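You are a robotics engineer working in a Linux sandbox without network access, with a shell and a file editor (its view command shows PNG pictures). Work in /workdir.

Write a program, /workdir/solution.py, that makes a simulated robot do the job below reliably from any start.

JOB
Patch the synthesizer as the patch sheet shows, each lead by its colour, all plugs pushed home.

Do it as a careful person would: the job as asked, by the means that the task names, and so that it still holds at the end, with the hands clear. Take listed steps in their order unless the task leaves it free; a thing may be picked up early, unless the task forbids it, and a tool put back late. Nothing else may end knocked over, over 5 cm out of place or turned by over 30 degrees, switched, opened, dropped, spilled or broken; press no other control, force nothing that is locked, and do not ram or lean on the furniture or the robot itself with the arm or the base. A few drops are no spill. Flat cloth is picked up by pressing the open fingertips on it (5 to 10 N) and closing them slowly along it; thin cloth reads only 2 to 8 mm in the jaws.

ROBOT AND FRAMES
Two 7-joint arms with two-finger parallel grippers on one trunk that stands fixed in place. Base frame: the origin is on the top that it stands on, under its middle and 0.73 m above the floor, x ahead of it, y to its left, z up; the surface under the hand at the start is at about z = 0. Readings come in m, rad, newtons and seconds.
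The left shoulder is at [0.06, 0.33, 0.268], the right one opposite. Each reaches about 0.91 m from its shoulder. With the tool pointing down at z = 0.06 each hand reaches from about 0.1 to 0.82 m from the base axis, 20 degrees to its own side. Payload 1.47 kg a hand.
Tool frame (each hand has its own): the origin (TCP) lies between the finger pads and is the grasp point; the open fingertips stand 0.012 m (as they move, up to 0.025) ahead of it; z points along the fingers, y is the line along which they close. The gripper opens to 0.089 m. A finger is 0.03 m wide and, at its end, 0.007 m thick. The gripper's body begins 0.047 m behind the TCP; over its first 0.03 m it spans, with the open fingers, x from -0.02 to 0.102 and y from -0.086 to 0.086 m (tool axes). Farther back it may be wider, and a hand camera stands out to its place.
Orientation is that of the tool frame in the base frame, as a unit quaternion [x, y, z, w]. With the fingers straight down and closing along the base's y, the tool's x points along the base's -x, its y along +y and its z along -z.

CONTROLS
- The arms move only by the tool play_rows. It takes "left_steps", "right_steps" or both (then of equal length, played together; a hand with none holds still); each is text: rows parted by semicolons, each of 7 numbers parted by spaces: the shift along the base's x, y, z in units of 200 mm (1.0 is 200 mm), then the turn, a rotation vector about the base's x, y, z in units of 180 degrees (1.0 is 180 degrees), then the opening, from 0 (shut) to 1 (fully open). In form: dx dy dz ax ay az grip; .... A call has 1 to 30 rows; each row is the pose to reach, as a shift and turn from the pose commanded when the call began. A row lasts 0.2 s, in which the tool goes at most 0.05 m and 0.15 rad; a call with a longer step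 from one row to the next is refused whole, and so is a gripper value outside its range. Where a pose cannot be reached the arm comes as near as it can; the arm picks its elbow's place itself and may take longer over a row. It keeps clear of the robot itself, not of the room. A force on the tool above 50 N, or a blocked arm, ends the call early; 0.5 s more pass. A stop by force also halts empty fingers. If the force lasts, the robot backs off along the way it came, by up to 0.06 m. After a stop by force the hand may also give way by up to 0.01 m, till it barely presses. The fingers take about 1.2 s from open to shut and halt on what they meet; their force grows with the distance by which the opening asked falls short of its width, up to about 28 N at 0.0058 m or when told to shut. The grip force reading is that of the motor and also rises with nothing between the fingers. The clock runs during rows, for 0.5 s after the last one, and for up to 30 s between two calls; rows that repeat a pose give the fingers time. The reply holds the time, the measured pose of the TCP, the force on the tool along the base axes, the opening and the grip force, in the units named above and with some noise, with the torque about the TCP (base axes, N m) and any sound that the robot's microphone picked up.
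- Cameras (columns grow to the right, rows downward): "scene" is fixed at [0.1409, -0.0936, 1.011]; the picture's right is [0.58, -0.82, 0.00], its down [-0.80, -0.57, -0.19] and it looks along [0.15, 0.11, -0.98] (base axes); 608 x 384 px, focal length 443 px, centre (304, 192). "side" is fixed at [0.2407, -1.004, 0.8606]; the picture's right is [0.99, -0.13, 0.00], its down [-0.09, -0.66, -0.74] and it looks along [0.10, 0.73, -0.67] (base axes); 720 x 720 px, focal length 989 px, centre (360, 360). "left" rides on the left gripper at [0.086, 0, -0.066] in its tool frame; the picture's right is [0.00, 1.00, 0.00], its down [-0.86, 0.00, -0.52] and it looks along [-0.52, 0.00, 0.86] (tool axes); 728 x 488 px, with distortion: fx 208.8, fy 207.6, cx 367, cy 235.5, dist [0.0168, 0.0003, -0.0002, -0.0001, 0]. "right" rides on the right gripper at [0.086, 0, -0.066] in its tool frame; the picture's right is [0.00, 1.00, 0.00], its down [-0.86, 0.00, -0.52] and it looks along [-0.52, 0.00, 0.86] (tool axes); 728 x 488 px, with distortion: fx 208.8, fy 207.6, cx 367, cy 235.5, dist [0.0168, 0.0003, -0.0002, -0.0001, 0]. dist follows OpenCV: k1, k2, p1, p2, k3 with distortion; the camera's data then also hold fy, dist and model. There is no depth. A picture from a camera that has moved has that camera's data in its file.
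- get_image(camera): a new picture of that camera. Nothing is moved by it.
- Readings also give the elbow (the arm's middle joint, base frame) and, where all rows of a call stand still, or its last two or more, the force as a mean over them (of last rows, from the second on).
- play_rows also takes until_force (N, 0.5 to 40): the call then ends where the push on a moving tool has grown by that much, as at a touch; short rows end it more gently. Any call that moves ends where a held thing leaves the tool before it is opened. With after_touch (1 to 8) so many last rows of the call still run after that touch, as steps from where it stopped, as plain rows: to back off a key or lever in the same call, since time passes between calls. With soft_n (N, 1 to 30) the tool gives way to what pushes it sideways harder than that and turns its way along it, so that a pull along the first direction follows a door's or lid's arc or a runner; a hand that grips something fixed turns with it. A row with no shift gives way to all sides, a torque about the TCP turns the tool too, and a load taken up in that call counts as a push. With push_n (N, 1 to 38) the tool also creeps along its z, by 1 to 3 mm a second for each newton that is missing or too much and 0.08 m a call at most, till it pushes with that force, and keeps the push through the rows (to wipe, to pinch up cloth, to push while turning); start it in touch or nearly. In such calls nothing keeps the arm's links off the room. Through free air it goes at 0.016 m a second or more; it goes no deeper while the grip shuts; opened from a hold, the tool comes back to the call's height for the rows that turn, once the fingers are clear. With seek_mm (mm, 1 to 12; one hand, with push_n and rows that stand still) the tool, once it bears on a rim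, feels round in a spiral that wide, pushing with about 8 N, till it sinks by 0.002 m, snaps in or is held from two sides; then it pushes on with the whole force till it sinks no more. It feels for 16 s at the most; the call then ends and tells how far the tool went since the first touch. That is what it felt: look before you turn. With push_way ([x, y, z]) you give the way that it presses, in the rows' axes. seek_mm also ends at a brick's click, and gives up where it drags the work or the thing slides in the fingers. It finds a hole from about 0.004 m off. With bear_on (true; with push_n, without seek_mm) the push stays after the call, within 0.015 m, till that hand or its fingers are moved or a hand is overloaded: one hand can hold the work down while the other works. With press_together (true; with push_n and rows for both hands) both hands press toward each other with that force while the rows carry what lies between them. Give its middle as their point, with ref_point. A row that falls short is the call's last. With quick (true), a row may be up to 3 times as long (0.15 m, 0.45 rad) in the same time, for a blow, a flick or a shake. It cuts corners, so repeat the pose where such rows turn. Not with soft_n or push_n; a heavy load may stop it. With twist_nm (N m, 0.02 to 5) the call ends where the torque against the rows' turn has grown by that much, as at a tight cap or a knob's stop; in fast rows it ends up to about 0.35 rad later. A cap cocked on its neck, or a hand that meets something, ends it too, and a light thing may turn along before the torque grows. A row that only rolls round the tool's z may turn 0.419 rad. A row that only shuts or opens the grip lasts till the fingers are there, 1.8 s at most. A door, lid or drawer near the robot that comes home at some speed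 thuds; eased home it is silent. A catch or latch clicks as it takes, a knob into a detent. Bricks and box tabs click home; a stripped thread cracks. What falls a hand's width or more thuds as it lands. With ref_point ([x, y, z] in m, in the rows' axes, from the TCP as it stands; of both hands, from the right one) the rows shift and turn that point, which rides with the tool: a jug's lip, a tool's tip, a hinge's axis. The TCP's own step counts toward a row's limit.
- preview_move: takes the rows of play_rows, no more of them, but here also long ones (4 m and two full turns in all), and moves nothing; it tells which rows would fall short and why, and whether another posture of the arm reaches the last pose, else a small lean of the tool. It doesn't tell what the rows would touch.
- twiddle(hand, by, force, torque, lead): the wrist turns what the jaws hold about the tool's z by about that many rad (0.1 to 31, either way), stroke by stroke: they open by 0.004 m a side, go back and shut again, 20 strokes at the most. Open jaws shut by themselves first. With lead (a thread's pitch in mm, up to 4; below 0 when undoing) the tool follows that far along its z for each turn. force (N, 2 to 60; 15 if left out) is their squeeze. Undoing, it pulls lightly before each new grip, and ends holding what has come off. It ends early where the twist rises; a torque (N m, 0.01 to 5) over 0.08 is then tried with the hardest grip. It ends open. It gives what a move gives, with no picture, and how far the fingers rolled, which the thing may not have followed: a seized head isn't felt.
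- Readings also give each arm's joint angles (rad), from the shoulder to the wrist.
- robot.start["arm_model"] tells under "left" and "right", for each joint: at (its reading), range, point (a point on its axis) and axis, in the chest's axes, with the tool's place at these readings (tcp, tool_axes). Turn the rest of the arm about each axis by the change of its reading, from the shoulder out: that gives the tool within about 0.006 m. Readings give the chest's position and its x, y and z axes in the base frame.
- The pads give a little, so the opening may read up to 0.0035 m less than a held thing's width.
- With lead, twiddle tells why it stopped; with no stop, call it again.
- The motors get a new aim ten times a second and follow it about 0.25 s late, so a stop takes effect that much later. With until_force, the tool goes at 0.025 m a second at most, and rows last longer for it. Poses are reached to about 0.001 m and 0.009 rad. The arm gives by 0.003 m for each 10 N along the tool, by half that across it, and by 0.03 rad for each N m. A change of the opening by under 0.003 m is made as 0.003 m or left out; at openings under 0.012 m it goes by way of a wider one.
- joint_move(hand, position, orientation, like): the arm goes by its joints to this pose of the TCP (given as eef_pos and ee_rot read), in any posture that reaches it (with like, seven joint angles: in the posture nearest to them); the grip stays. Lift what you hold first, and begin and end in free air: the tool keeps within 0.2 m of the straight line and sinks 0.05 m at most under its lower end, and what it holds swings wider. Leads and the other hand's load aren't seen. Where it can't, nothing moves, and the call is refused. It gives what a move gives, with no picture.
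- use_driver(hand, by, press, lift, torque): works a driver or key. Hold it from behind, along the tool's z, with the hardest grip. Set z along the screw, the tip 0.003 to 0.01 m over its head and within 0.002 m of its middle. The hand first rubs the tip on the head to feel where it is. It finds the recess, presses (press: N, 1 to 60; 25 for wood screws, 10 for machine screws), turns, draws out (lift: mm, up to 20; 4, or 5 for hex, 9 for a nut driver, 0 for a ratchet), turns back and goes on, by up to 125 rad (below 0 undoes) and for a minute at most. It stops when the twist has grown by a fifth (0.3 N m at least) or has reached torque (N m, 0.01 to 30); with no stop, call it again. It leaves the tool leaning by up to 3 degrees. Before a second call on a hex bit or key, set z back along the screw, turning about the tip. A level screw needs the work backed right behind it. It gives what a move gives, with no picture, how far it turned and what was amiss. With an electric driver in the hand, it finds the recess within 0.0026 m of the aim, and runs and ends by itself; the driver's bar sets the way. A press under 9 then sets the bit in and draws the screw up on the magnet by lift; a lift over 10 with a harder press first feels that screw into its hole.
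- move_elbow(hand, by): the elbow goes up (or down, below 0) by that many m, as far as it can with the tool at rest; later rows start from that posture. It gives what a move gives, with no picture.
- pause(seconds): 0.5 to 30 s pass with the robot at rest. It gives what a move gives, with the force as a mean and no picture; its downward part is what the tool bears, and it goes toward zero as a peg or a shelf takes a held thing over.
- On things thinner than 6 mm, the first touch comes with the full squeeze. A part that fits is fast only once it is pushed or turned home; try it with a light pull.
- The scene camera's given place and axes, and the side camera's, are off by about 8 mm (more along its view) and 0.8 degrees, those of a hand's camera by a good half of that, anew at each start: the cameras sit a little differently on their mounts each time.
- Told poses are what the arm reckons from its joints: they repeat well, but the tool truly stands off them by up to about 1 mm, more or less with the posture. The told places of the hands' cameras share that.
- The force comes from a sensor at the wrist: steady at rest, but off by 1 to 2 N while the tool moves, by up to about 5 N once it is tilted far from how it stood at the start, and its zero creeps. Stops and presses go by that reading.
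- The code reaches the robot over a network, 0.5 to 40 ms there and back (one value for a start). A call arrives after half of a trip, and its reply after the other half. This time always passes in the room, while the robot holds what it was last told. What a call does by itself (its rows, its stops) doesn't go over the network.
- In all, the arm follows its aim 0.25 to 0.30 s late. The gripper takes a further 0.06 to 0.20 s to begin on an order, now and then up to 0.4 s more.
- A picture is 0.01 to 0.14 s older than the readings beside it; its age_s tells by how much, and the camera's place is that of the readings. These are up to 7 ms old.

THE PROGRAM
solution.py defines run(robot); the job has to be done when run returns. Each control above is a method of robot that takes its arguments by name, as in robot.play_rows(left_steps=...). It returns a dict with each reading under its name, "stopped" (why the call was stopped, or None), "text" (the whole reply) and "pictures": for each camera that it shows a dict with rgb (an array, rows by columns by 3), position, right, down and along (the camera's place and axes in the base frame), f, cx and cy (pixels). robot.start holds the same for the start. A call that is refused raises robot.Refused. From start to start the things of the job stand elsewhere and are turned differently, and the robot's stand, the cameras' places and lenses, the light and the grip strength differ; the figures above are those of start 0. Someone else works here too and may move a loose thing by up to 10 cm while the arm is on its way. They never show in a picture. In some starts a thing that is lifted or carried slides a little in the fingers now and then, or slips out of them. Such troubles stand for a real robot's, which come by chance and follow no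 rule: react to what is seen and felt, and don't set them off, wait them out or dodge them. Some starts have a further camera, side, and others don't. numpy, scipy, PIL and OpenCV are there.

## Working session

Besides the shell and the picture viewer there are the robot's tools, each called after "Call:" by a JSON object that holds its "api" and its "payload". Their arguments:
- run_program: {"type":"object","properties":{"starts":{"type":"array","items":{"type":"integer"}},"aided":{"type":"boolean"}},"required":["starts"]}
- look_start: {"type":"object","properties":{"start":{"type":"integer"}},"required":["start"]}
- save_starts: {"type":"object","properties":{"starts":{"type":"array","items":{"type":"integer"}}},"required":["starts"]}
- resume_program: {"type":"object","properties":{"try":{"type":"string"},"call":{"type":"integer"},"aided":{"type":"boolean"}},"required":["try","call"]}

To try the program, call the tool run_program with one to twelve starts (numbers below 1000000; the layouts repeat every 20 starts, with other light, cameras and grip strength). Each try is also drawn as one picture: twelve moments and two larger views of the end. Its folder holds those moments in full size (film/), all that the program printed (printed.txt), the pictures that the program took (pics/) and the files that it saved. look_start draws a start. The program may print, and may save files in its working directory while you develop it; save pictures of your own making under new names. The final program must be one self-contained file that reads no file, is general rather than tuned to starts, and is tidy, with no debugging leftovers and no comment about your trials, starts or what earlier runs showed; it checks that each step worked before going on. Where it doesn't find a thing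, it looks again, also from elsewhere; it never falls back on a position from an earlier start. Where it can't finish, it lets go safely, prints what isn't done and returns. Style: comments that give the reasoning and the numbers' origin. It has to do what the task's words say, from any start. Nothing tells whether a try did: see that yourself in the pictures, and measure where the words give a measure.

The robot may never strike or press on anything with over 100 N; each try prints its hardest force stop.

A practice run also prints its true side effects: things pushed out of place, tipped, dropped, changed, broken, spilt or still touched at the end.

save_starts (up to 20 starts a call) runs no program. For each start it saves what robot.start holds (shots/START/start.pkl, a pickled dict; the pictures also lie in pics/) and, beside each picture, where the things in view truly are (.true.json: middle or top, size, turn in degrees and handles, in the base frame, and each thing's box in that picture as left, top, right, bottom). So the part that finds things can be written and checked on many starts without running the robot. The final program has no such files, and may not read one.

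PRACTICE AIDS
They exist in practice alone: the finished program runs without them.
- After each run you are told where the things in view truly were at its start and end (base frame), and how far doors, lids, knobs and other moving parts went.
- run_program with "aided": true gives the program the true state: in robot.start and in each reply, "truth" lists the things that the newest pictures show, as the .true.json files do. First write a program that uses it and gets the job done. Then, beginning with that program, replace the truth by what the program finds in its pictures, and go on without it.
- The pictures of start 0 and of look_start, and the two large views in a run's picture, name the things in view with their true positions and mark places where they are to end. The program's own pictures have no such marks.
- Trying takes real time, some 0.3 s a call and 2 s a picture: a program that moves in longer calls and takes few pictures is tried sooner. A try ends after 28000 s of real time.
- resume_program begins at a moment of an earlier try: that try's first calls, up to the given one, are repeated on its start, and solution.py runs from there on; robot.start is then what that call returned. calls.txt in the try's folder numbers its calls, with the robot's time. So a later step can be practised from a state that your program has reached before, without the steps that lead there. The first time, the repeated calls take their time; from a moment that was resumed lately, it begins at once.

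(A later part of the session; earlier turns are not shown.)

Call:
{"api": "run_program", "payload": {"starts": [70,65,69,61,64,67,68,71]}}

```text
start 70: the program ran to its end; ended at 6460 s after 4213 calls; force stops 0; side effects: none; picture: runs/025_start70/film.png
truly, at the start (base frame, m): yellow synthesizer lead middle [0.364, -0.238, 0.013]; yellow synthesizer plug middle [0.224, -0.216, 0.017], turned -90.0 degrees; yellow synthesizer plug middle [0.224, -0.26, 0.017], turned -90.0 degrees; green synthesizer lead middle [0.364, 0.287, 0.013]; green synthesizer plug middle [0.223, 0.309, 0.017], turned -90.0 degrees; green synthesizer plug middle [0.223, 0.265, 0.017], turned -90.0 degrees; red synthesizer lead middle [0.364, -0.333, 0.013]; red synthesizer plug middle [0.224, -0.311, 0.017], turned -90.0 degrees; red synthesizer plug middle [0.224, -0.355, 0.017], turned -90.0 degrees; blue synthesizer lead middle [0.364, 0.192, 0.013]; blue synthesizer plug middle [0.223, 0.214, 0.017], turned -90.0 degrees; blue synthesizer plug middle [0.223, 0.17, 0.017], turned -90.0 degrees; desktop synthesizer middle [0.32, -0.023, 0.045], turned -90.0 degrees; synthesizer kit board middle [0.32, -0.023, 0.005], turned -90.0 degrees; patch sheet middle [0.595, -0.023, 0.133], turned -90.0 degrees
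truly, at the end (base frame, m): yellow synthesizer lead middle [0.327, -0.058, 0.114]; yellow synthesizer plug middle [0.308, 0.052, 0.076], turned 108.0 degrees; yellow synthesizer plug middle [0.259, -0.149, 0.076], turned -138.0 degrees; green synthesizer lead middle [0.3, -0.12, 0.104]; green synthesizer plug middle [0.314, -0.148, 0.076], turned 11.0 degrees; green synthesizer plug middle [0.256, -0.049, 0.076], turned -17.0 degrees; red synthesizer lead middle [0.266, -0.01, 0.103]; red synthesizer plug middle [0.311, -0.048, 0.076], turned -92.0 degrees; red synthesizer plug middle [0.251, 0.1, 0.087], turned 120.0 degrees; blue synthesizer lead middle [0.218, 0.083, 0.123]; blue synthesizer plug middle [0.306, 0.102, 0.079], turned 104.0 degrees; blue synthesizer plug middle [0.254, 0.001, 0.076], turned 156.0 degrees
le: the synthesizer's jacks cannot be made out.
Trouble: the synthesizer's jacks cannot be made out.
Trouble: something lies under the fingers.
The left hand is held back on its way up.
The left hand is held back on its way up.
A cord has tugged at the hand.
A cord has tugged at the hand.
A cord has tugged at the hand.
A cord has tugged at the hand.
A cord has tugged at the hand.
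Trouble: the cord is caught.
A cord has tugged at the hand.
A cord has tugged at the hand.
A cord has tugged at the hand.
Laying the red plug down: the cord is caught.
Trouble: the red plug is not where it was.
The right hand is held back on its way up.
Trouble: something lies under the fingers.
Trouble: the red plug is not where it was.
Trouble: the red plug is not where it was.
Trouble: something lies under the fingers.
Trouble: the red plug is not where it was.
The green plug is no longer in its jack.
The green plug is no longer in its jack.
The green plug is no longer in its jack.
The green plug is no longer in its jack.
The green plug is no longer in its jack.
The green plug is no longer in its jack.
The green plug is no longer in its jack.
The green plug is no longer in its jack.
The green plug is no longer in its jack.
The green plug is no longer in its jack.
A cord has tugged at the hand.
A cord has tugged at the hand.
A cord has tugged at the hand.
Laying the blue plug down: the cord is caught.
Trouble: something lies under the fingers.
Trouble: something lies under the fingers.
A cord has tugged at the hand.
A cord has tugged at the hand.
A cord has tugged at the hand.
Laying the blue plug down: the cord is caught.
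Trouble: the blue plug is not where it was.
A cord has tugged at the hand.
A cord has tugged at the hand.
A cord has tugged at the hand.
A cord has tugged at the hand.
A cord has tugged at the hand.
Trouble: the cord is caught.
A cord has tugged at the hand.
A cord has tugged at the hand.
A cord has tugged at the hand.
Laying the blue plug down: the cord is caught.
Trouble: the blue plug is not where it was.
Trouble: the blue plug is not where it was.
Trouble: the right hand did not close on the plug.
Trouble: the right hand did not close on the plug.
The blue plug is no longer in its jack.
The yellow plug is no longer in its jack.
The yellow plug is no longer in its jack.
The yellow plug is no longer in its jack.
Not done: no red plug is in the OUT jack 4; no red plug is in the IN jack 1; no green plug is in the OUT jack 6; no blue plug is in the OUT jack 1.

start 65: the program ran to its end; ended at 1532 s after 764 calls; force stops 0; side effects: none; picture: runs/025_start65/film.png
truly, at the start (base frame, m): yellow synthesizer lead middle [0.364, -0.188, 0.013]; yellow synthesizer plug middle [0.224, -0.166, 0.017], turned -90.0 degrees; yellow synthesizer plug middle [0.224, -0.21, 0.017], turned -90.0 degrees; green synthesizer lead middle [0.364, 0.337, 0.013]; green synthesizer plug middle [0.223, 0.359, 0.017], turned -90.0 degrees; green synthesizer plug middle [0.223, 0.315, 0.017], turned -90.0 degrees; red synthesizer lead middle [0.364, -0.283, 0.013]; red synthesizer plug middle [0.224, -0.261, 0.017], turned -90.0 degrees; red synthesizer plug middle [0.224, -0.305, 0.017], turned -90.0 degrees; blue synthesizer lead middle [0.364, 0.242, 0.013]; blue synthesizer plug middle [0.223, 0.264, 0.017], turned -90.0 degrees; blue synthesizer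 plug middle [0.223, 0.22, 0.017], turned -90.0 degrees; desktop synthesizer middle [0.319, 0.027, 0.045], turned -90.0 degrees; synthesizer kit board middle [0.319, 0.027, 0.005], turned -90.0 degrees; patch sheet middle [0.593, 0.039, 0.133], turned -90.0 degrees
truly, at the end (base frame, m): yellow synthesizer lead middle [0.289, 0.031, 0.115]; yellow synthesizer plug middle [0.315, 0.102, 0.076], turned -130.0 degrees; yellow synthesizer plug middle [0.26, -0.098, 0.076], turned -162.0 degrees; green synthesizer lead middle [0.353, -0.037, 0.115]; green synthesizer plug middle [0.315, -0.098, 0.076], turned -148.0 degrees; green synthesizer plug middle [0.26, 0.002, 0.076], turned -28.0 degrees; red synthesizer lead middle [0.341, 0.109, 0.131]; red synthesizer plug middle [0.315, 0.003, 0.076], turned -87.0 degrees; red synthesizer plug middle [0.26, 0.152, 0.076], turned 38.0 degrees; blue synthesizer lead middle [0.279, 0.11, 0.204]; blue synthesizer plug middle [0.315, 0.152, 0.076], turned 72.0 degrees; blue synthesizer plug middle [0.26, 0.052, 0.076], turned 142.0 degrees
The right hand is held back on its way up.
All four leads are patched.

start 69: the program ran to its end; ended at 2007 s after 1124 calls; force stops 0; side effects: none; picture: runs/025_start69/film.png
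truly, at the start (base frame, m): yellow synthesizer lead middle [0.363, -0.208, 0.013]; yellow synthesizer plug middle [0.222, -0.189, 0.017], turned -89.0 degrees; yellow synthesizer plug middle [0.223, -0.233, 0.017], turned -89.0 degrees; green synthesizer lead middle [0.353, 0.317, 0.013]; green synthesizer plug middle [0.212, 0.336, 0.017], turned -89.0 degrees; green synthesizer plug middle [0.213, 0.292, 0.017], turned -89.0 degrees; red synthesizer lead middle [0.365, -0.303, 0.013]; red synthesizer plug middle [0.224, -0.284, 0.017], turned -89.0 degrees; red synthesizer plug middle [0.225, -0.328, 0.017], turned -89.0 degrees; blue synthesizer lead middle [0.354, 0.222, 0.013]; blue synthesizer plug middle [0.214, 0.241, 0.017], turned -89.0 degrees; blue synthesizer plug middle [0.215, 0.197, 0.017], turned -89.0 degrees; patch sheet middle [0.595, 0.027, 0.133], turned -90.0 degrees; desktop synthesizer middle [0.314, 0.006, 0.045], turned -89.0 degrees; synthesizer kit board middle [0.314, 0.006, 0.005], turned -89.0 degrees
truly, at the end (base frame, m): yellow synthesizer lead middle [0.347, -0.15, 0.121]; yellow synthesizer plug middle [0.246, -0.175, 0.017], turned 162.0 degrees; yellow synthesizer plug middle [0.256, -0.12, 0.076], turned -164.0 degrees; green synthesizer lead middle [0.344, -0.038, 0.16]; green synthesizer plug middle [0.255, -0.02, 0.076], turned 171.0 degrees; green synthesizer plug middle [0.312, -0.119, 0.076], turned -109.0 degrees; red synthesizer lead middle [0.336, 0.08, 0.132]; red synthesizer plug middle [0.31, -0.019, 0.076], turned -88.0 degrees; red synthesizer plug middle [0.252, 0.13, 0.076], turned 31.0 degrees; blue synthesizer lead middle [0.334, 0.053, 0.174]; blue synthesizer plug middle [0.307, 0.131, 0.076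], turned 62.0 degrees; blue synthesizer plug middle [0.254, 0.03, 0.076], turned -29.0 degrees
Trouble: the plug slipped out of the grip.
Trouble: a plug lies where no grip has room.
Trouble: a plug lies where no grip has room.
Trouble: a plug lies where no grip has room.
Trouble: a plug lies where no grip has room.
Trouble: a plug lies where no grip has room.
Trouble: a plug lies where no grip has room.
Trouble: a plug lies where no grip has room.
Trouble: a plug lies where no grip has room.
Trouble: a plug lies where no grip has room.
Trouble: a plug lies where no grip has room.
Trouble: a plug lies where no grip has room.
Trouble: a plug lies where no grip has room.
Trouble: a plug lies where no grip has room.
Trouble: a plug lies where no grip has room.
Trouble: a plug lies where no grip has room.
Trouble: a plug lies where no grip has room.
Not done: no yellow plug is in the OUT jack 2.

start 61: the program ran to its end; ended at 1352 s after 679 calls; force stops 0; side effects: none; picture: runs/025_start61/film.png
truly, at the start (base frame, m): yellow synthesizer lead middle [0.414, -0.188, 0.013]; yellow synthesizer plug middle [0.274, -0.166, 0.017], turned -90.0 degrees; yellow synthesizer plug middle [0.274, -0.21, 0.017], turned -90.0 degrees; green synthesizer lead middle [0.414, 0.337, 0.013]; green synthesizer plug middle [0.274, 0.359, 0.017], turned -90.0 degrees; green synthesizer plug middle [0.274, 0.315, 0.017], turned -90.0 degrees; red synthesizer lead middle [0.414, -0.283, 0.013]; red synthesizer plug middle [0.274, -0.261, 0.017], turned -90.0 degrees; red synthesizer plug middle [0.274, -0.305, 0.017], turned -90.0 degrees; blue synthesizer lead middle [0.414, 0.242, 0.013]; blue synthesizer plug middle [0.274, 0.264, 0.017], turned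 -90.0 degrees; blue synthesizer plug middle [0.274, 0.22, 0.017], turned -90.0 degrees; desktop synthesizer middle [0.369, 0.027, 0.045], turned -90.0 degrees; synthesizer kit board middle [0.369, 0.027, 0.005], turned -90.0 degrees; patch sheet middle [0.644, 0.012, 0.133], turned -90.0 degrees
truly, at the end (base frame, m): yellow synthesizer lead middle [0.364, 0.025, 0.121]; yellow synthesizer plug middle [0.365, 0.102, 0.076], turned -106.0 degrees; yellow synthesizer plug middle [0.31, -0.098, 0.076], turned -121.0 degrees; green synthesizer lead middle [0.332, -0.111, 0.115]; green synthesizer plug middle [0.365, -0.098, 0.076], turned -150.0 degrees; green synthesizer plug middle [0.31, 0.002, 0.076], turned -38.0 degrees; red synthesizer lead middle [0.388, 0.088, 0.111]; red synthesizer plug middle [0.365, 0.002, 0.076], turned -87.0 degrees; red synthesizer plug middle [0.31, 0.152, 0.076], turned 17.0 degrees; blue synthesizer lead middle [0.394, 0.1, 0.105]; blue synthesizer plug middle [0.31, 0.052, 0.076], turned -75.0 degrees; blue synthesizer plug middle [0.364, 0.152, 0.076], turned -11.0 degrees
All four leads are patched.

start 64: the program ran to its end; ended at 2716 s after 1468 calls; force stops 0; side effects: none; picture: runs/025_start64/film.png
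truly, at the start (base frame, m): yellow synthesizer lead middle [0.416, -0.201, 0.013]; yellow synthesizer plug middle [0.275, -0.179, 0.017], turned -90.0 degrees; yellow synthesizer plug middle [0.276, -0.223, 0.017], turned -90.0 degrees; green synthesizer lead middle [0.414, 0.324, 0.013]; green synthesizer plug middle [0.273, 0.346, 0.017], turned -90.0 degrees; green synthesizer plug middle [0.274, 0.302, 0.017], turned -90.0 degrees; red synthesizer lead middle [0.417, -0.295, 0.013]; red synthesizer plug middle [0.276, -0.274, 0.017], turned -90.0 degrees; red synthesizer plug middle [0.276, -0.318, 0.017], turned -90.0 degrees; blue synthesizer lead middle [0.414, 0.23, 0.013]; blue synthesizer plug middle [0.274, 0.251, 0.017], turned -90.0 degrees; blue synthesizer plug middle [0.274, 0.207, 0.017], turned -90.0 degrees; desktop synthesizer middle [0.371, 0.014, 0.045], turned -90.0 degrees; synthesizer kit board middle [0.371, 0.014, 0.005], turned -90.0 degrees; patch sheet middle [0.645, 0.027, 0.133], turned -90.0 degrees
truly, at the end (base frame, m): yellow synthesizer lead middle [0.376, 0.003, 0.129]; yellow synthesizer plug middle [0.366, 0.089, 0.076], turned -120.0 degrees; yellow synthesizer plug middle [0.312, -0.112, 0.076], turned -120.0 degrees; green synthesizer lead middle [0.283, -0.107, 0.11]; green synthesizer plug middle [0.366, -0.111, 0.076], turned 149.0 degrees; green synthesizer plug middle [0.311, -0.011, 0.076], turned -166.0 degrees; red synthesizer lead middle [0.393, 0.076, 0.11]; red synthesizer plug middle [0.366, -0.011, 0.076], turned -77.0 degrees; red synthesizer plug middle [0.311, 0.139, 0.076], turned 7.0 degrees; blue synthesizer lead middle [0.399, 0.073, 0.107]; blue synthesizer plug middle [0.311, 0.039, 0.076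], turned -79.0 degrees; blue synthesizer plug middle [0.365, 0.139, 0.076], turned -13.0 degrees
A cord has tugged at the hand.
A cord has tugged at the hand.
A cord has tugged at the hand.
Trouble: something lies under the fingers.
Trouble: something lies under the fingers.
Trouble: something lies under the fingers.
Trouble: something lies under the fingers.
Trouble: something lies under the fingers.
Trouble: something lies under the fingers.
Trouble: something lies under the fingers.
Trouble: something lies under the fingers.
Trouble: something lies under the fingers.
Trouble: something lies under the fingers.
Trouble: something lies under the fingers.
Trouble: something lies under the fingers.
Trouble: a plug lies where no grip has room.
The left hand is held back on its way up.
The left hand is held back on its way up.
All four leads are patched.

start 67: the program ran to its end; ended at 1790 s after 928 calls; force stops 0; side effects: none; picture: runs/025_start67/film.png
truly, at the start (base frame, m): yellow synthesizer lead middle [0.408, -0.218, 0.013]; yellow synthesizer plug middle [0.267, -0.203, 0.017], turned -87.0 degrees; yellow synthesizer plug middle [0.269, -0.247, 0.017], turned -87.0 degrees; green synthesizer lead middle [0.382, 0.306, 0.013]; green synthesizer plug middle [0.241, 0.322, 0.017], turned -87.0 degrees; green synthesizer plug middle [0.243, 0.278, 0.017], turned -87.0 degrees; red synthesizer lead middle [0.413, -0.312, 0.013]; red synthesizer plug middle [0.271, -0.298, 0.017], turned -87.0 degrees; red synthesizer plug middle [0.273, -0.342, 0.017], turned -87.0 degrees; blue synthesizer lead middle [0.387, 0.212, 0.013]; blue synthesizer plug middle [0.245, 0.227, 0.017], turned -87.0 degrees; blue synthesizer plug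 middle [0.248, 0.183, 0.017], turned -87.0 degrees; desktop synthesizer middle [0.353, -0.005, 0.045], turned -87.0 degrees; synthesizer kit board middle [0.353, -0.005, 0.005], turned -87.0 degrees; patch sheet middle [0.645, -0.012, 0.133], turned -90.0 degrees
truly, at the end (base frame, m): yellow synthesizer lead middle [0.341, -0.012, 0.119]; yellow synthesizer plug middle [0.345, 0.07, 0.076], turned -114.0 degrees; yellow synthesizer plug middle [0.3, -0.133, 0.076], turned -121.0 degrees; green synthesizer lead middle [0.375, -0.117, 0.117]; green synthesizer plug middle [0.354, -0.13, 0.076], turned -139.0 degrees; green synthesizer plug middle [0.295, -0.033, 0.076], turned -33.0 degrees; red synthesizer lead middle [0.369, 0.055, 0.106]; red synthesizer plug middle [0.35, -0.03, 0.076], turned -86.0 degrees; red synthesizer plug middle [0.288, 0.117, 0.076], turned 18.0 degrees; blue synthesizer lead middle [0.381, 0.063, 0.104]; blue synthesizer plug middle [0.292, 0.017, 0.076], turned -96.0 degrees; blue synthesizer plug middle [0.342, 0.12, 0.076], turned -3.0 degrees
A cord has tugged at the hand.
A cord has tugged at the hand.
A cord has tugged at the hand.
A cord has tugged at the hand.
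A cord has tugged at the hand.
All four leads are patched.

start 68: the program ran to its end; ended at 1407 s after 713 calls; force stops 0; side effects: none; picture: runs/025_start68/film.png
truly, at the start (base frame, m): yellow synthesizer lead middle [0.414, -0.238, 0.013]; yellow synthesizer plug middle [0.274, -0.216, 0.017], turned -90.0 degrees; yellow synthesizer plug middle [0.274, -0.26, 0.017], turned -90.0 degrees; green synthesizer lead middle [0.414, 0.287, 0.013]; green synthesizer plug middle [0.274, 0.309, 0.017], turned -90.0 degrees; green synthesizer plug middle [0.274, 0.265, 0.017], turned -90.0 degrees; red synthesizer lead middle [0.414, -0.333, 0.013]; red synthesizer plug middle [0.274, -0.311, 0.017], turned -90.0 degrees; red synthesizer plug middle [0.274, -0.355, 0.017], turned -90.0 degrees; blue synthesizer lead middle [0.414, 0.192, 0.013]; blue synthesizer plug middle [0.274, 0.214, 0.017], turned -90.0 degrees; blue synthesizer plug middle [0.274, 0.17, 0.017], turned -90.0 degrees; desktop synthesizer middle [0.369, -0.023, 0.045], turned -90.0 degrees; synthesizer kit board middle [0.369, -0.023, 0.005], turned -90.0 degrees; patch sheet middle [0.643, -0.004, 0.133], turned -90.0 degrees
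truly, at the end (base frame, m): yellow synthesizer lead middle [0.367, -0.059, 0.174]; yellow synthesizer plug middle [0.31, -0.148, 0.076], turned -116.0 degrees; yellow synthesizer plug middle [0.365, 0.052, 0.076], turned -102.0 degrees; green synthesizer lead middle [0.296, -0.12, 0.134]; green synthesizer plug middle [0.365, -0.148, 0.076], turned 91.0 degrees; green synthesizer plug middle [0.31, -0.048, 0.076], turned -37.0 degrees; red synthesizer lead middle [0.393, 0.051, 0.131]; red synthesizer plug middle [0.365, -0.048, 0.076], turned -93.0 degrees; red synthesizer plug middle [0.309, 0.102, 0.076], turned 20.0 degrees; blue synthesizer lead middle [0.405, 0.029, 0.137]; blue synthesizer plug middle [0.31, 0.002, 0.076], turned -95.0 degrees; blue synthesizer plug middle [0.365, 0.102, 0.076], turned 6.0 degrees
The left hand is held back on its way up.
All four leads are patched.

start 71: the program ran to its end; ended at 1386 s after 695 calls; force stops 0; side effects: none; picture: runs/025_start71/film.png
truly, at the start (base frame, m): yellow synthesizer lead middle [0.414, -0.188, 0.013]; yellow synthesizer plug middle [0.274, -0.166, 0.017], turned -90.0 degrees; yellow synthesizer plug middle [0.274, -0.21, 0.017], turned -90.0 degrees; green synthesizer lead middle [0.414, 0.337, 0.013]; green synthesizer plug middle [0.273, 0.359, 0.017], turned -90.0 degrees; green synthesizer plug middle [0.273, 0.315, 0.017], turned -90.0 degrees; red synthesizer lead middle [0.414, -0.283, 0.013]; red synthesizer plug middle [0.274, -0.261, 0.017], turned -90.0 degrees; red synthesizer plug middle [0.274, -0.305, 0.017], turned -90.0 degrees; blue synthesizer lead middle [0.414, 0.242, 0.013]; blue synthesizer plug middle [0.273, 0.264, 0.017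], turned -90.0 degrees; blue synthesizer plug middle [0.273, 0.22, 0.017], turned -90.0 degrees; desktop synthesizer middle [0.369, 0.027, 0.045], turned -90.0 degrees; synthesizer kit board middle [0.369, 0.027, 0.005], turned -90.0 degrees; patch sheet middle [0.645, 0.027, 0.133], turned -90.0 degrees
truly, at the end (base frame, m): yellow synthesizer lead middle [0.359, 0.027, 0.13]; yellow synthesizer plug middle [0.365, 0.102, 0.076], turned -108.0 degrees; yellow synthesizer plug middle [0.31, -0.098, 0.076], turned -122.0 degrees; green synthesizer lead middle [0.402, -0.047, 0.119]; green synthesizer plug middle [0.365, -0.098, 0.076], turned -150.0 degrees; green synthesizer plug middle [0.31, 0.002, 0.076], turned -36.0 degrees; red synthesizer lead middle [0.391, 0.088, 0.104]; red synthesizer plug middle [0.365, 0.002, 0.076], turned -87.0 degrees; red synthesizer plug middle [0.31, 0.152, 0.076], turned 15.0 degrees; blue synthesizer lead middle [0.397, 0.106, 0.102]; blue synthesizer plug middle [0.31, 0.052, 0.076], turned -75.0 degrees; blue synthesizer plug middle [0.365, 0.152, 0.076], turned 5.0 degrees
All four leads are patched.
```

```bash
cd /workdir; ./sm 025 | cut -c1-330 | grep -v "^[0-9]*@[0-9]* [a-z]* [dg]-[lr] \(regrip \)\?\(\(OUT\|IN\)[0-9] s \(ssnap\|x push_home snap\)\|draw_out\) $" | head -120
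```

```text
== 025_start61
0@69 red SYNTH MOVED 14 [-0.0028 -0.001   0.    ] 2.3520556 d-r OUT3 s ssnap 
1@172 red SYNTH MOVED 21 [0.0026 0.0009 0.    ] 0.0006305788 g-r regrip IN0 s s push_home snap 
5@792 blue g-r regrip OUT0 s s push_home snap 
8@1137 yellow g-l regrip OUT1 s ssnap inspect "All four leads are patched." END 
== 025_start64
3@475 green d-l SYNTH MOVED 38 [ 0.0014 -0.0016  0.    ] -0.001095 IN3 s ssnap 
4@621 green SYNTH MOVED 40 [-0.0014  0.003   0.    ] 0.0013371 g-l draw_out 
9@1326 yellow g-l draw_out "A cord has tugged at the hand." 
10@1400 yellow g-r draw_out "A cord has tugged at the hand." 
11@1484 yellow SYNTH MOVED 83 [ 0.0016 -0.0014  0.    ] 0.0027761 g-r draw_out "A cord has tugged at the hand." 
12@1560 yellow g-r "Trouble: something lies under the fingers." 
13@1618 yellow g-l "Trouble: something lies under the fingers." 
14@1676 yellow g-r "Trouble: something lies under the fingers." 
15@1736 yellow g-l "Trouble: something lies under the fingers." inspect 
16@1826 yellow g-r "Trouble: something lies under the fingers." 
17@1885 yellow g-l "Trouble: something lies under the fingers." 
18@1953 yellow g-r "Trouble: something lies under the fingers." 
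19@2022 yellow g-l "Trouble: something lies under the fingers." inspect 
20@2117 yellow g-r "Trouble: something lies under the fingers." 
21@2183 yellow g-l "Trouble: something lies under the fingers." 
22@2249 yellow g-r "Trouble: something lies under the fingers." 
23@2322 yellow g-r "Trouble: something lies under the fingers." inspect 
24@2408 yellow "Trouble: a plug lies where no grip has room." 
26@2503 yellow g-l regrip OUT1 s s push_home snap "The left hand is held back on its way up." "The left hand is held back on its way up." inspect "All four leads are patched." END 
== 025_start65
1@180 red g-r regrip SYNTH MOVED 27 [-0.0014 -0.0014  0.    ] 0.0009501 IN0 s s push_home snap 
2@360 green SYNTH MOVED 29 [0.001  0.0028 0.    ] 0.0028316876 d-l IN3 s ssnap 
3@480 green g-l regrip SYNTH MOVED 41 [0.0025 0.0004 0.    ] -0.002856298 OUT5 s x push_home snap 
4@666 blue SYNTH MOVED 43 [-0.0031 -0.0006  0.    ] 0.0013845 d-l OUT0 s x push_home snap 
6@927 blue g-r regrip SYNTH MOVED 60 [ 0.0012 -0.0027  0.    ] -0.003726 IN2 s ssnap 
7@1119 yellow SYNTH MOVED 62 [-0.0004  0.0026  0.    ] 0.0048248 d-r IN5 s ssnap "The right hand is held back on its way up." 
9@1321 yellow g-r regrip OUT1 s ssnap inspect "All four leads are patched." END 
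== 025_start67
6@872 blue g-l regrip OUT0 s s push_home snap 
8@1177 yellow g-l draw_out "A cord has tugged at the hand." 
9@1246 yellow g-l draw_out "A cord has tugged at the hand." 
10@1316 yellow g-l draw_out "A cord has tugged at the hand." 
11@1386 yellow g-l draw_out "A cord has tugged at the hand." 
12@1457 yellow g-l draw_out "A cord has tugged at the hand." 
14@1595 yellow g-l regrip OUT1 s ssnap inspect "All four leads are patched." END 
== 025_start68
1@180 red SYNTH MOVED 21 [ 0.0019 -0.0006  0.    ] -3.951813 g-r regrip IN0 s ssnap 
6@995 yellow g-l draw_out "The left hand is held back on its way up." 
8@1193 yellow g-r regrip OUT1 s ssnap inspect "All four leads are patched." END 
== 025_start69
2@372 green d-l  t437 the held thing left the tool "Trouble: the plug slipped out of the grip." 
7@994 blue SYNTH MOVED 60 [-0.0002  0.0021  0.    ] 0.0012432 g-l regrip SYNTH MOVED 65 [-0.0017 -0.0027  0.    ] -0.001325 IN2 s x push_home snap 
10@1386 yellow SYNTH MOVED 79 [0.0026 0.0004 0.    ] 4.4944678138 "Trouble: a plug lies where no grip has room." 
11@1408 yellow "Trouble: a plug lies where no grip has room." 
12@1444 yellow "Trouble: a plug lies where no grip has room." 
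13@1480 yellow "Trouble: a plug lies where no grip has room." inspect 
14@1539 yellow "Trouble: a plug lies where no grip has room." 
15@1568 yellow "Trouble: a plug lies where no grip has room." 
16@1601 yellow "Trouble: a plug lies where no grip has room." 
17@1636 yellow "Trouble: a plug lies where no grip has room." inspect 
18@1690 yellow "Trouble: a plug lies where no grip has room." 
19@1725 yellow "Trouble: a plug lies where no grip has room." 
20@1762 yellow "Trouble: a plug lies where no grip has room." 
21@1797 yellow "Trouble: a plug lies where no grip has room." inspect 
22@1843 yellow "Trouble: a plug lies where no grip has room." 
23@1880 yellow "Trouble: a plug lies where no grip has room." 
24@1914 yellow "Trouble: a plug lies where no grip has room." 
25@1948 yellow "Trouble: a plug lies where no grip has room." inspect "Not done: no yellow plug is in the OUT jack 2." END 
== 025_start70
2@375 green SYNTH MOVED 29 [-0.0001  0.0032  0.    ] 0.0002595 g-l draw_out 
3@449 green SYNTH MOVED 34 [-0.0014 -0.0027  0.    ] 0.0040719 g-l draw_out 
5@706 green g-l regrip OUT5 s "Trouble: the green plug does not go in." lay_down 
7@1194 blue SYNTH MOVED 62 [ 0.0019 -0.0009  0.    ] -0.001965 d-l OUT0 s ssnap 
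9@1416 blue g-r regrip IN2 s s push_home snap 
10@1608 yellow d-r "Trouble: the yellow plug is not where it was." 
13@1870 yellow g-l regrip OUT1 s ssnap inspect "The red plug is no longer in its jack." "The red plug is no longer in its jack." 
14@2095 red SYNTH MOVED 117 [-0.0028 -0.0007  0.    ] -0.00440 inspect "The green plug is no longer in its jack." "The blue plug is no longer in its jack." "The yellow plug is no longer in its jack." 
15@2157 red SYNTH MOVED 130 [ 0.0031 -0.0017  0.    ] 0.007066 g-l "Trouble: the red plug is not where it was." 
16@2201 red g-l "Trouble: the red plug is not where it was." 
17@2255 red "Trouble: the synthesizer's jacks cannot be made out." 
18@2280 red "Trouble: the synthesizer's jacks cannot be made out." 
19@2304 red "Trouble: the synthesizer's jacks cannot be made out." 
20@2330 red "Trouble: the synthesizer's jacks cannot be made out." 
21@2354 green "Trouble: the synthesizer's jacks cannot be made out." 
22@2380 green "Trouble: the synthesizer's jacks cannot be made out." 
23@2407 green "Trouble: the synthesizer's jacks cannot be made out." 
24@2434 green "Trouble: the synthesizer's jacks cannot be made out." 
25@2459 blue "Trouble: the synthesizer's jacks cannot be made out." 
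26@2485 blue "Trouble: the synthesizer's jacks cannot be made out." 
27@2510 blue "Trouble: the synthesizer's jacks cannot be made out." 
28@2536 blue "Trouble: the synthesizer's jacks cannot be made out." 
29@2559 yellow "Trouble: the synthesizer's jacks cannot be made out." 
30@2584 yellow "Trouble: the synthesizer's jacks cannot be made out." 
31@2610 yellow "Trouble: the synthesizer's jacks cannot be made out." 
32@2633 yellow "Trouble: the synthesizer's jacks cannot be made out." inspect "Trouble: the synthesizer's jacks cannot be made out." inspect "Trouble: the synthesizer's jacks cannot be made out." inspect "Trouble: the synthesizer's jacks cannot be made out." 
33@2742 red "Trouble: the synthesizer's jacks cannot be made out." inspect "Trouble: the synthesizer's jacks cannot be made out." inspect "Trouble: the synthesizer's jacks cannot be made out." inspect "Trouble: the synthesizer's jacks cannot be made out." 
34@2848 red "Trouble: the synthesizer's jacks cannot be made out." inspect "Trouble: the synthesizer's jacks cannot be made out." inspect "Trouble: the synthesizer's jacks cannot be made out." inspect "Trouble: the synthesizer's jacks cannot be made out." 
35@2948 red "Trouble: the synthesizer's jacks cannot be made out." inspect SYNTH MOVED 314 [-0.0046  0.0006  0.    ] 0.031761 
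36@3007 red g-r "Trouble: the red plug is not where it was." 
37@3081 red SYNTH MOVED 330 [-0.0013  0.003   0.    ] -0.00094 inspect "The red plug is no longer in its jack." 
38@3125 red inspect "The red plug is no longer in its jack." 
39@3181 red inspect "The red plug is no longer in its jack." 
40@3234 red inspect "The red plug is no longer in its jack." 
41@3293 red inspect "The red plug is no longer in its jack." 
42@3349 red inspect "The red plug is no longer in its jack." 
43@3408 green inspect "The green plug is no longer in its jack." 
44@3456 green inspect "The red plug is no longer in its jack." "The green plug is no longer in its jack." 
45@3501 green SYNTH MOVED 429 [ 0.0014 -0.0031  0.    ] -0.00047 inspect SYNTH MOVED 433 [0.0002 0.0022 0.    ] -0.00172448 "The green plug is no longer in its jack." 
46@3551 green SYNTH MOVED 441 [-0.0002 -0.0021  0.    ] 0.001614 inspect SYNTH MOVED 445 [0.0003 0.0024 0.    ] -0.00195132 "The green plug is no longer in its jack." 
47@3601 green SYNTH MOVED 453 [-0.0005 -0.0023  0.    ] 0.002034 g-r "Trouble: the green plug is not where it was." 
48@3644 green synth 458 False g-r "Trouble: the green plug is not where it was." 
49@3688 green synth 466 False synth 467 False inspect "The green plug is no longer in its jack." 
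50@3740 green inspect SYNTH MOVED 485 [0.0004 0.0023 0.    ] -0.00303077 "The green plug is no longer in its jack." 
51@3794 green SYNTH MOVED 493 [-0.0005 -0.0024  0.    ] 0.003277 inspect SYNTH MOVED 497 [0.0005 0.002  0.    ] -0.00178294 "The green plug is no longer in its jack." 
52@3845 green SYNTH MOVED 505 [-0.0003 -0.0021  0.    ] 0.001718 inspect SYNTH MOVED 509 [0.0004 0.002  0.    ] -0.00127953 "The green plug is no longer in its jack." 
53@3899 blue SYNTH MOVED 517 [-0.0008 -0.002   0.    ] 0.002119 g-l "Trouble: something lies under the fingers." 
54@3948 blue g-l "Trouble: something lies under the fingers." "The left hand is held back on its way up." "The left hand is held back on its way up." 
55@4021 blue synth 534 False "Trouble: the synthesizer's jacks cannot be made out." 
56@4056 blue synth 540 False "Trouble: the synthesizer's jacks cannot be made out." 
57@4081 blue synth 546 False "Trouble: the synthesizer's jacks cannot be made out." 
58@4104 blue synth 552 False "Trouble: the synthesizer's jacks cannot be made out." 
59@4132 yellow "Trouble: the synthesizer's jacks cannot be made out." 
60@4155 yellow synth 564 False "Trouble: the synthesizer's jacks cannot be made out." 
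61@4179 yellow synth 570 False "Trouble: the synthesizer's jacks cannot be made out." 
```

```bash
cd /workdir && ./sg 025_start70 13 'view|fit_plug|PRINT|inspect|SYNTH|synth' 260 | tail -24; ./sg 025_start70 14 'view|fit_plug|PRINT|inspect|SYNTH|synth|<-' 260 | head -40; grep -m1 "<- calibrate" runs/025_start70/log.txt | cut -c1-400
```

```text
<- fit_plug 0.2s ([102, 103, 104], 'yellow', 'c[ 0.4705 -0.1288 0.0235] ax[ 0.881 -0.469 0.056]', [[0.31, 0.64], [0.89, 0.79], [0.3, 0.68]])
<- fit_plug 0.2s ([102, 103, 104], 'yellow', 'c[ 0.4485 -0.132 0.0314] ax[ 0.611 -0.745 0.266]', [[0.3, 0.73], [0.6, 0.81], [0.28, 0.74]])
view 105 left [ 0.289 -0.195 0.149]
<- fit_plug 0.1s ([105], 'yellow', 'c[ 0.2236 -0.2418 0.0168] ax[-0.905 -0.392 -0.165]', [[1.0, 0.97]])
view 106 left [ 0.342 -0.027 0.217]
view 107 left [ 0.34 -0.026 0.185]
inspect
view 108 right [ 0.291 -0.029 0.418]
synth 108 None
view 109 right [ 0.249 -0.156 0.386]
view 110 left [0.14 0.104 0.333]
view 111 left [0.243 0.186 0.33 ]
view 112 right [ 0.127 -0.105 0.328]
view 113 right [ 0.244 -0.233 0.323]
<- fit_plug 0.3s ([110, 111, 112, 113], 'red', 'c[ 0.3092 -0.0489 0.0791] ax[-0.079 0.319 -0.944]', [[1.0, 0.41], [1.0, 0.93], [0.8, 0.28], [0.8, 0.6]])
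PRINT The red plug is no longer in its jack.
<- fit_plug 0.2s ([110, 111, 112, 113], 'red', 'c[0.2572 0.103 0.0826] ax[ 0.054 -0.007 -0.999]', [[1.0, 0.98], [1.0, 0.92], [1.0, 0.14], [0.0, 0.0]])
PRINT The red plug is no longer in its jack.
<- fit_plug 0.2s ([110, 111, 112, 113], 'green', 'c[ 0.2566 -0.0483 0.08 ] ax[ 0.011 0.019 -1. ]', [[1.0, 0.86], [0.45, 0.32], [0.96, 0.82], [0.62, 0.62]])
<- fit_plug 0.3s ([110, 111, 112, 113], 'green', 'c[ 0.3099 -0.1523 0.0754] ax[-0.177 -0.105 -0.979]', [[0.95, 0.67], [0.64, 0.47], [0.69, 0.41], [1.0, 0.74]])
<- fit_plug 0.2s ([110, 111, 112, 113], 'blue', 'c[0.3183 0.1007 0.0759] ax[ 0.192 0.045 -0.98 ]', [[1.0, 0.8], [1.0, 0.39], [0.98, 0.71], [1.0, 0.95]])
<- fit_plug 0.2s ([110, 111, 112, 113], 'blue', 'c[0.2569 0.0023 0.08 ] ax[-0.007 0.06 -0.998]', [[0.96, 0.88], [0.49, 0.53], [1.0, 0.86], [0.88, 0.23]])
<- fit_plug 0.2s ([110, 111, 112, 113], 'yellow', 'c[ 0.2552 -0.147 0.0758] ax[-0.025 0.032 -0.999]', [[1.0, 0.95], [0.69, 0.6], [1.0, 0.89], [1.0, 0.38]])
<- fit_plug 0.2s ([110, 111, 112, 113], 'yellow', 'c[0.3191 0.0502 0.0761] ax[ 0.005 0.03 -1. ]', [[1.0, 0.85], [0.91, -0.02], [0.78, 0.61], [0.83, 0.92]])
view 114 right [ 0.292 -0.029 0.418]
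synth 114 None
view 115 right [ 0.25 -0.156 0.386]
synth 115 None
view 116 left [0.247 0.11 0.391]
synth 116 None
view 117 right [ 0.121 -0.022 0.357]
SYNTH MOVED 117 [-0.0028 -0.0007 0. ] -0.0044076697981144
view 118 left [0.227 0.166 0.344]
view 119 left [0.412 0.146 0.305]
view 120 left [ 0.261 -0.009 0.333]
<- fit_plug 0.1s ([118, 119, 120], 'red', 'c[0.257 0.1012 0.0778] ax[-0.012 -0.019 -1. ]', [[1.0, 0.89], [1.0, 0.96], [1.0, 0.85]])
<- fit_plug 0.1s ([118, 119, 120], 'red', 'c[0.5132 0.1519 0.024 ] ax[ 0.339 0.376 -0.862]', [[1.0, 0.62], [1.0, 0.88], [1.0, 0.55]])
<- fit_plug 0.2s ([118, 119, 120], 'red', 'c[0.517 0.1524 0.0147] ax[ 0.365 0.303 -0.88 ]', [[1.0, 0.65], [1.0, 0.95], [1.0, 0.65]])
<- fit_plug 0.1s ([118, 119, 120], 'red', 'c[0.5566 0.1279 0.1116] ax[ 0.778 0.297 -0.554]', [[1.0, 0.63], [0.0, 0.0], [1.0, 0.83]])
<- fit_plug 0.2s ([118, 119, 120], 'red', 'c[0.3974 0.0231 0.0876] ax[0.018 0.27 0.963]', [[1.0, 0.32], [1.0, 0.6], [0.0, 0.0]])
<- find_loose 8.7s ['c[0.257 0.1012 0.0778] ax[-0.012 -0.019 -1. ]', 'c[0.517 0.1524 0.0147] ax[ 0.365 0.303 -0.88 ]']
inspect
view 121 right [ 0.287 -0.028 0.418]
synth 121 None
view 122 right [ 0.246 -0.156 0.386]
view 123 left [0.136 0.103 0.333]
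view 124 left [0.241 0.185 0.33 ]
view 125 right [ 0.124 -0.105 0.328]
view 126 right [ 0.241 -0.233 0.323]
<- fit_plug 0.3s ([123, 124, 125, 126], 'green', 'c[ 0.2568 -0.0485 0.0796] ax[ 0.022 0.011 -1. ]', [[1.0, 0.85], [0.48, 0.36], [0.96, 0.81], [0.63, 0.62]])
<- fit_plug 0.2s ([123, 124, 125, 126], 'green', 'c[ 0.3054 -0.1517 0.0789] ax[-0.322 -0.053 -0.945]', [[0.94, 0.59], [0.92, 0.8], [0.71, 0.4], [1.0, 0.59]])
PRINT The green plug is no longer in its jack.
<- fit_plug 0.2s ([123, 124, 125, 126], 'blue', 'c[0.3185 0.1007 0.0761] ax[ 0.221 0.03 -0.975]', [[1.0, 0.79], [1.0, 0.38], [0.99, 0.64], [1.0, 0.97]])
PRINT The blue plug is no longer in its jack.
<- fit_plug 0.2s ([123, 124, 125, 126], 'blue', 'c[0.257 0.0022 0.0803] ax[-0.013 0.066 -0.998]', [[0.96, 0.87], [0.52, 0.53], [1.0, 0.86], [0.88, 0.26]])
<- fit_plug 0.2s ([123, 124, 125, 126], 'yellow', 'c[ 0.2545 -0.1465 0.0766] ax[-0.054 0.05 -0.997]', [[1.0, 0.94], [0.86, 0.67], [1.0, 0.86], [1.0, 0.31]])
<- fit_plug 0.3s ([123, 124, 125, 126], 'yellow', 'c[0.3193 0.0503 0.0756] ax[ 0.004 0.023 -1. ]', [[1.0, 0.87], [0.96, -0.08], [0.74, 0.58], [0.83, 0.93]])
PRINT The yellow plug is no longer in its jack.
<- fit_plug 0.2s ([123, 124, 125, 126], 'red', 'c[0.2571 0.1032 0.083 ] ax[ 0.06 0.009 -0.998]', [[1.0, 0.99], [1.0, 0.9], [1.0, 0.13], [0.0, 0.0]])
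[  27]   <- calibrate 23.5s (array([ 0.3197, -0.0238,  0.    ]), np.float64(-0.02301857317264782), [(array([ 0.001 ,  0.0045,  0.0022, -0.0047, -0.0131,  0.0137]), array([0.8769, 1.0289, 1.1265], dtype=float32)), (array([-0.0013,  0.0029,  0.0089, -0.0087, -0.0118,  0.0067]), array([0.8919, 1.0206, 1.1124], dtype=float32))])
```

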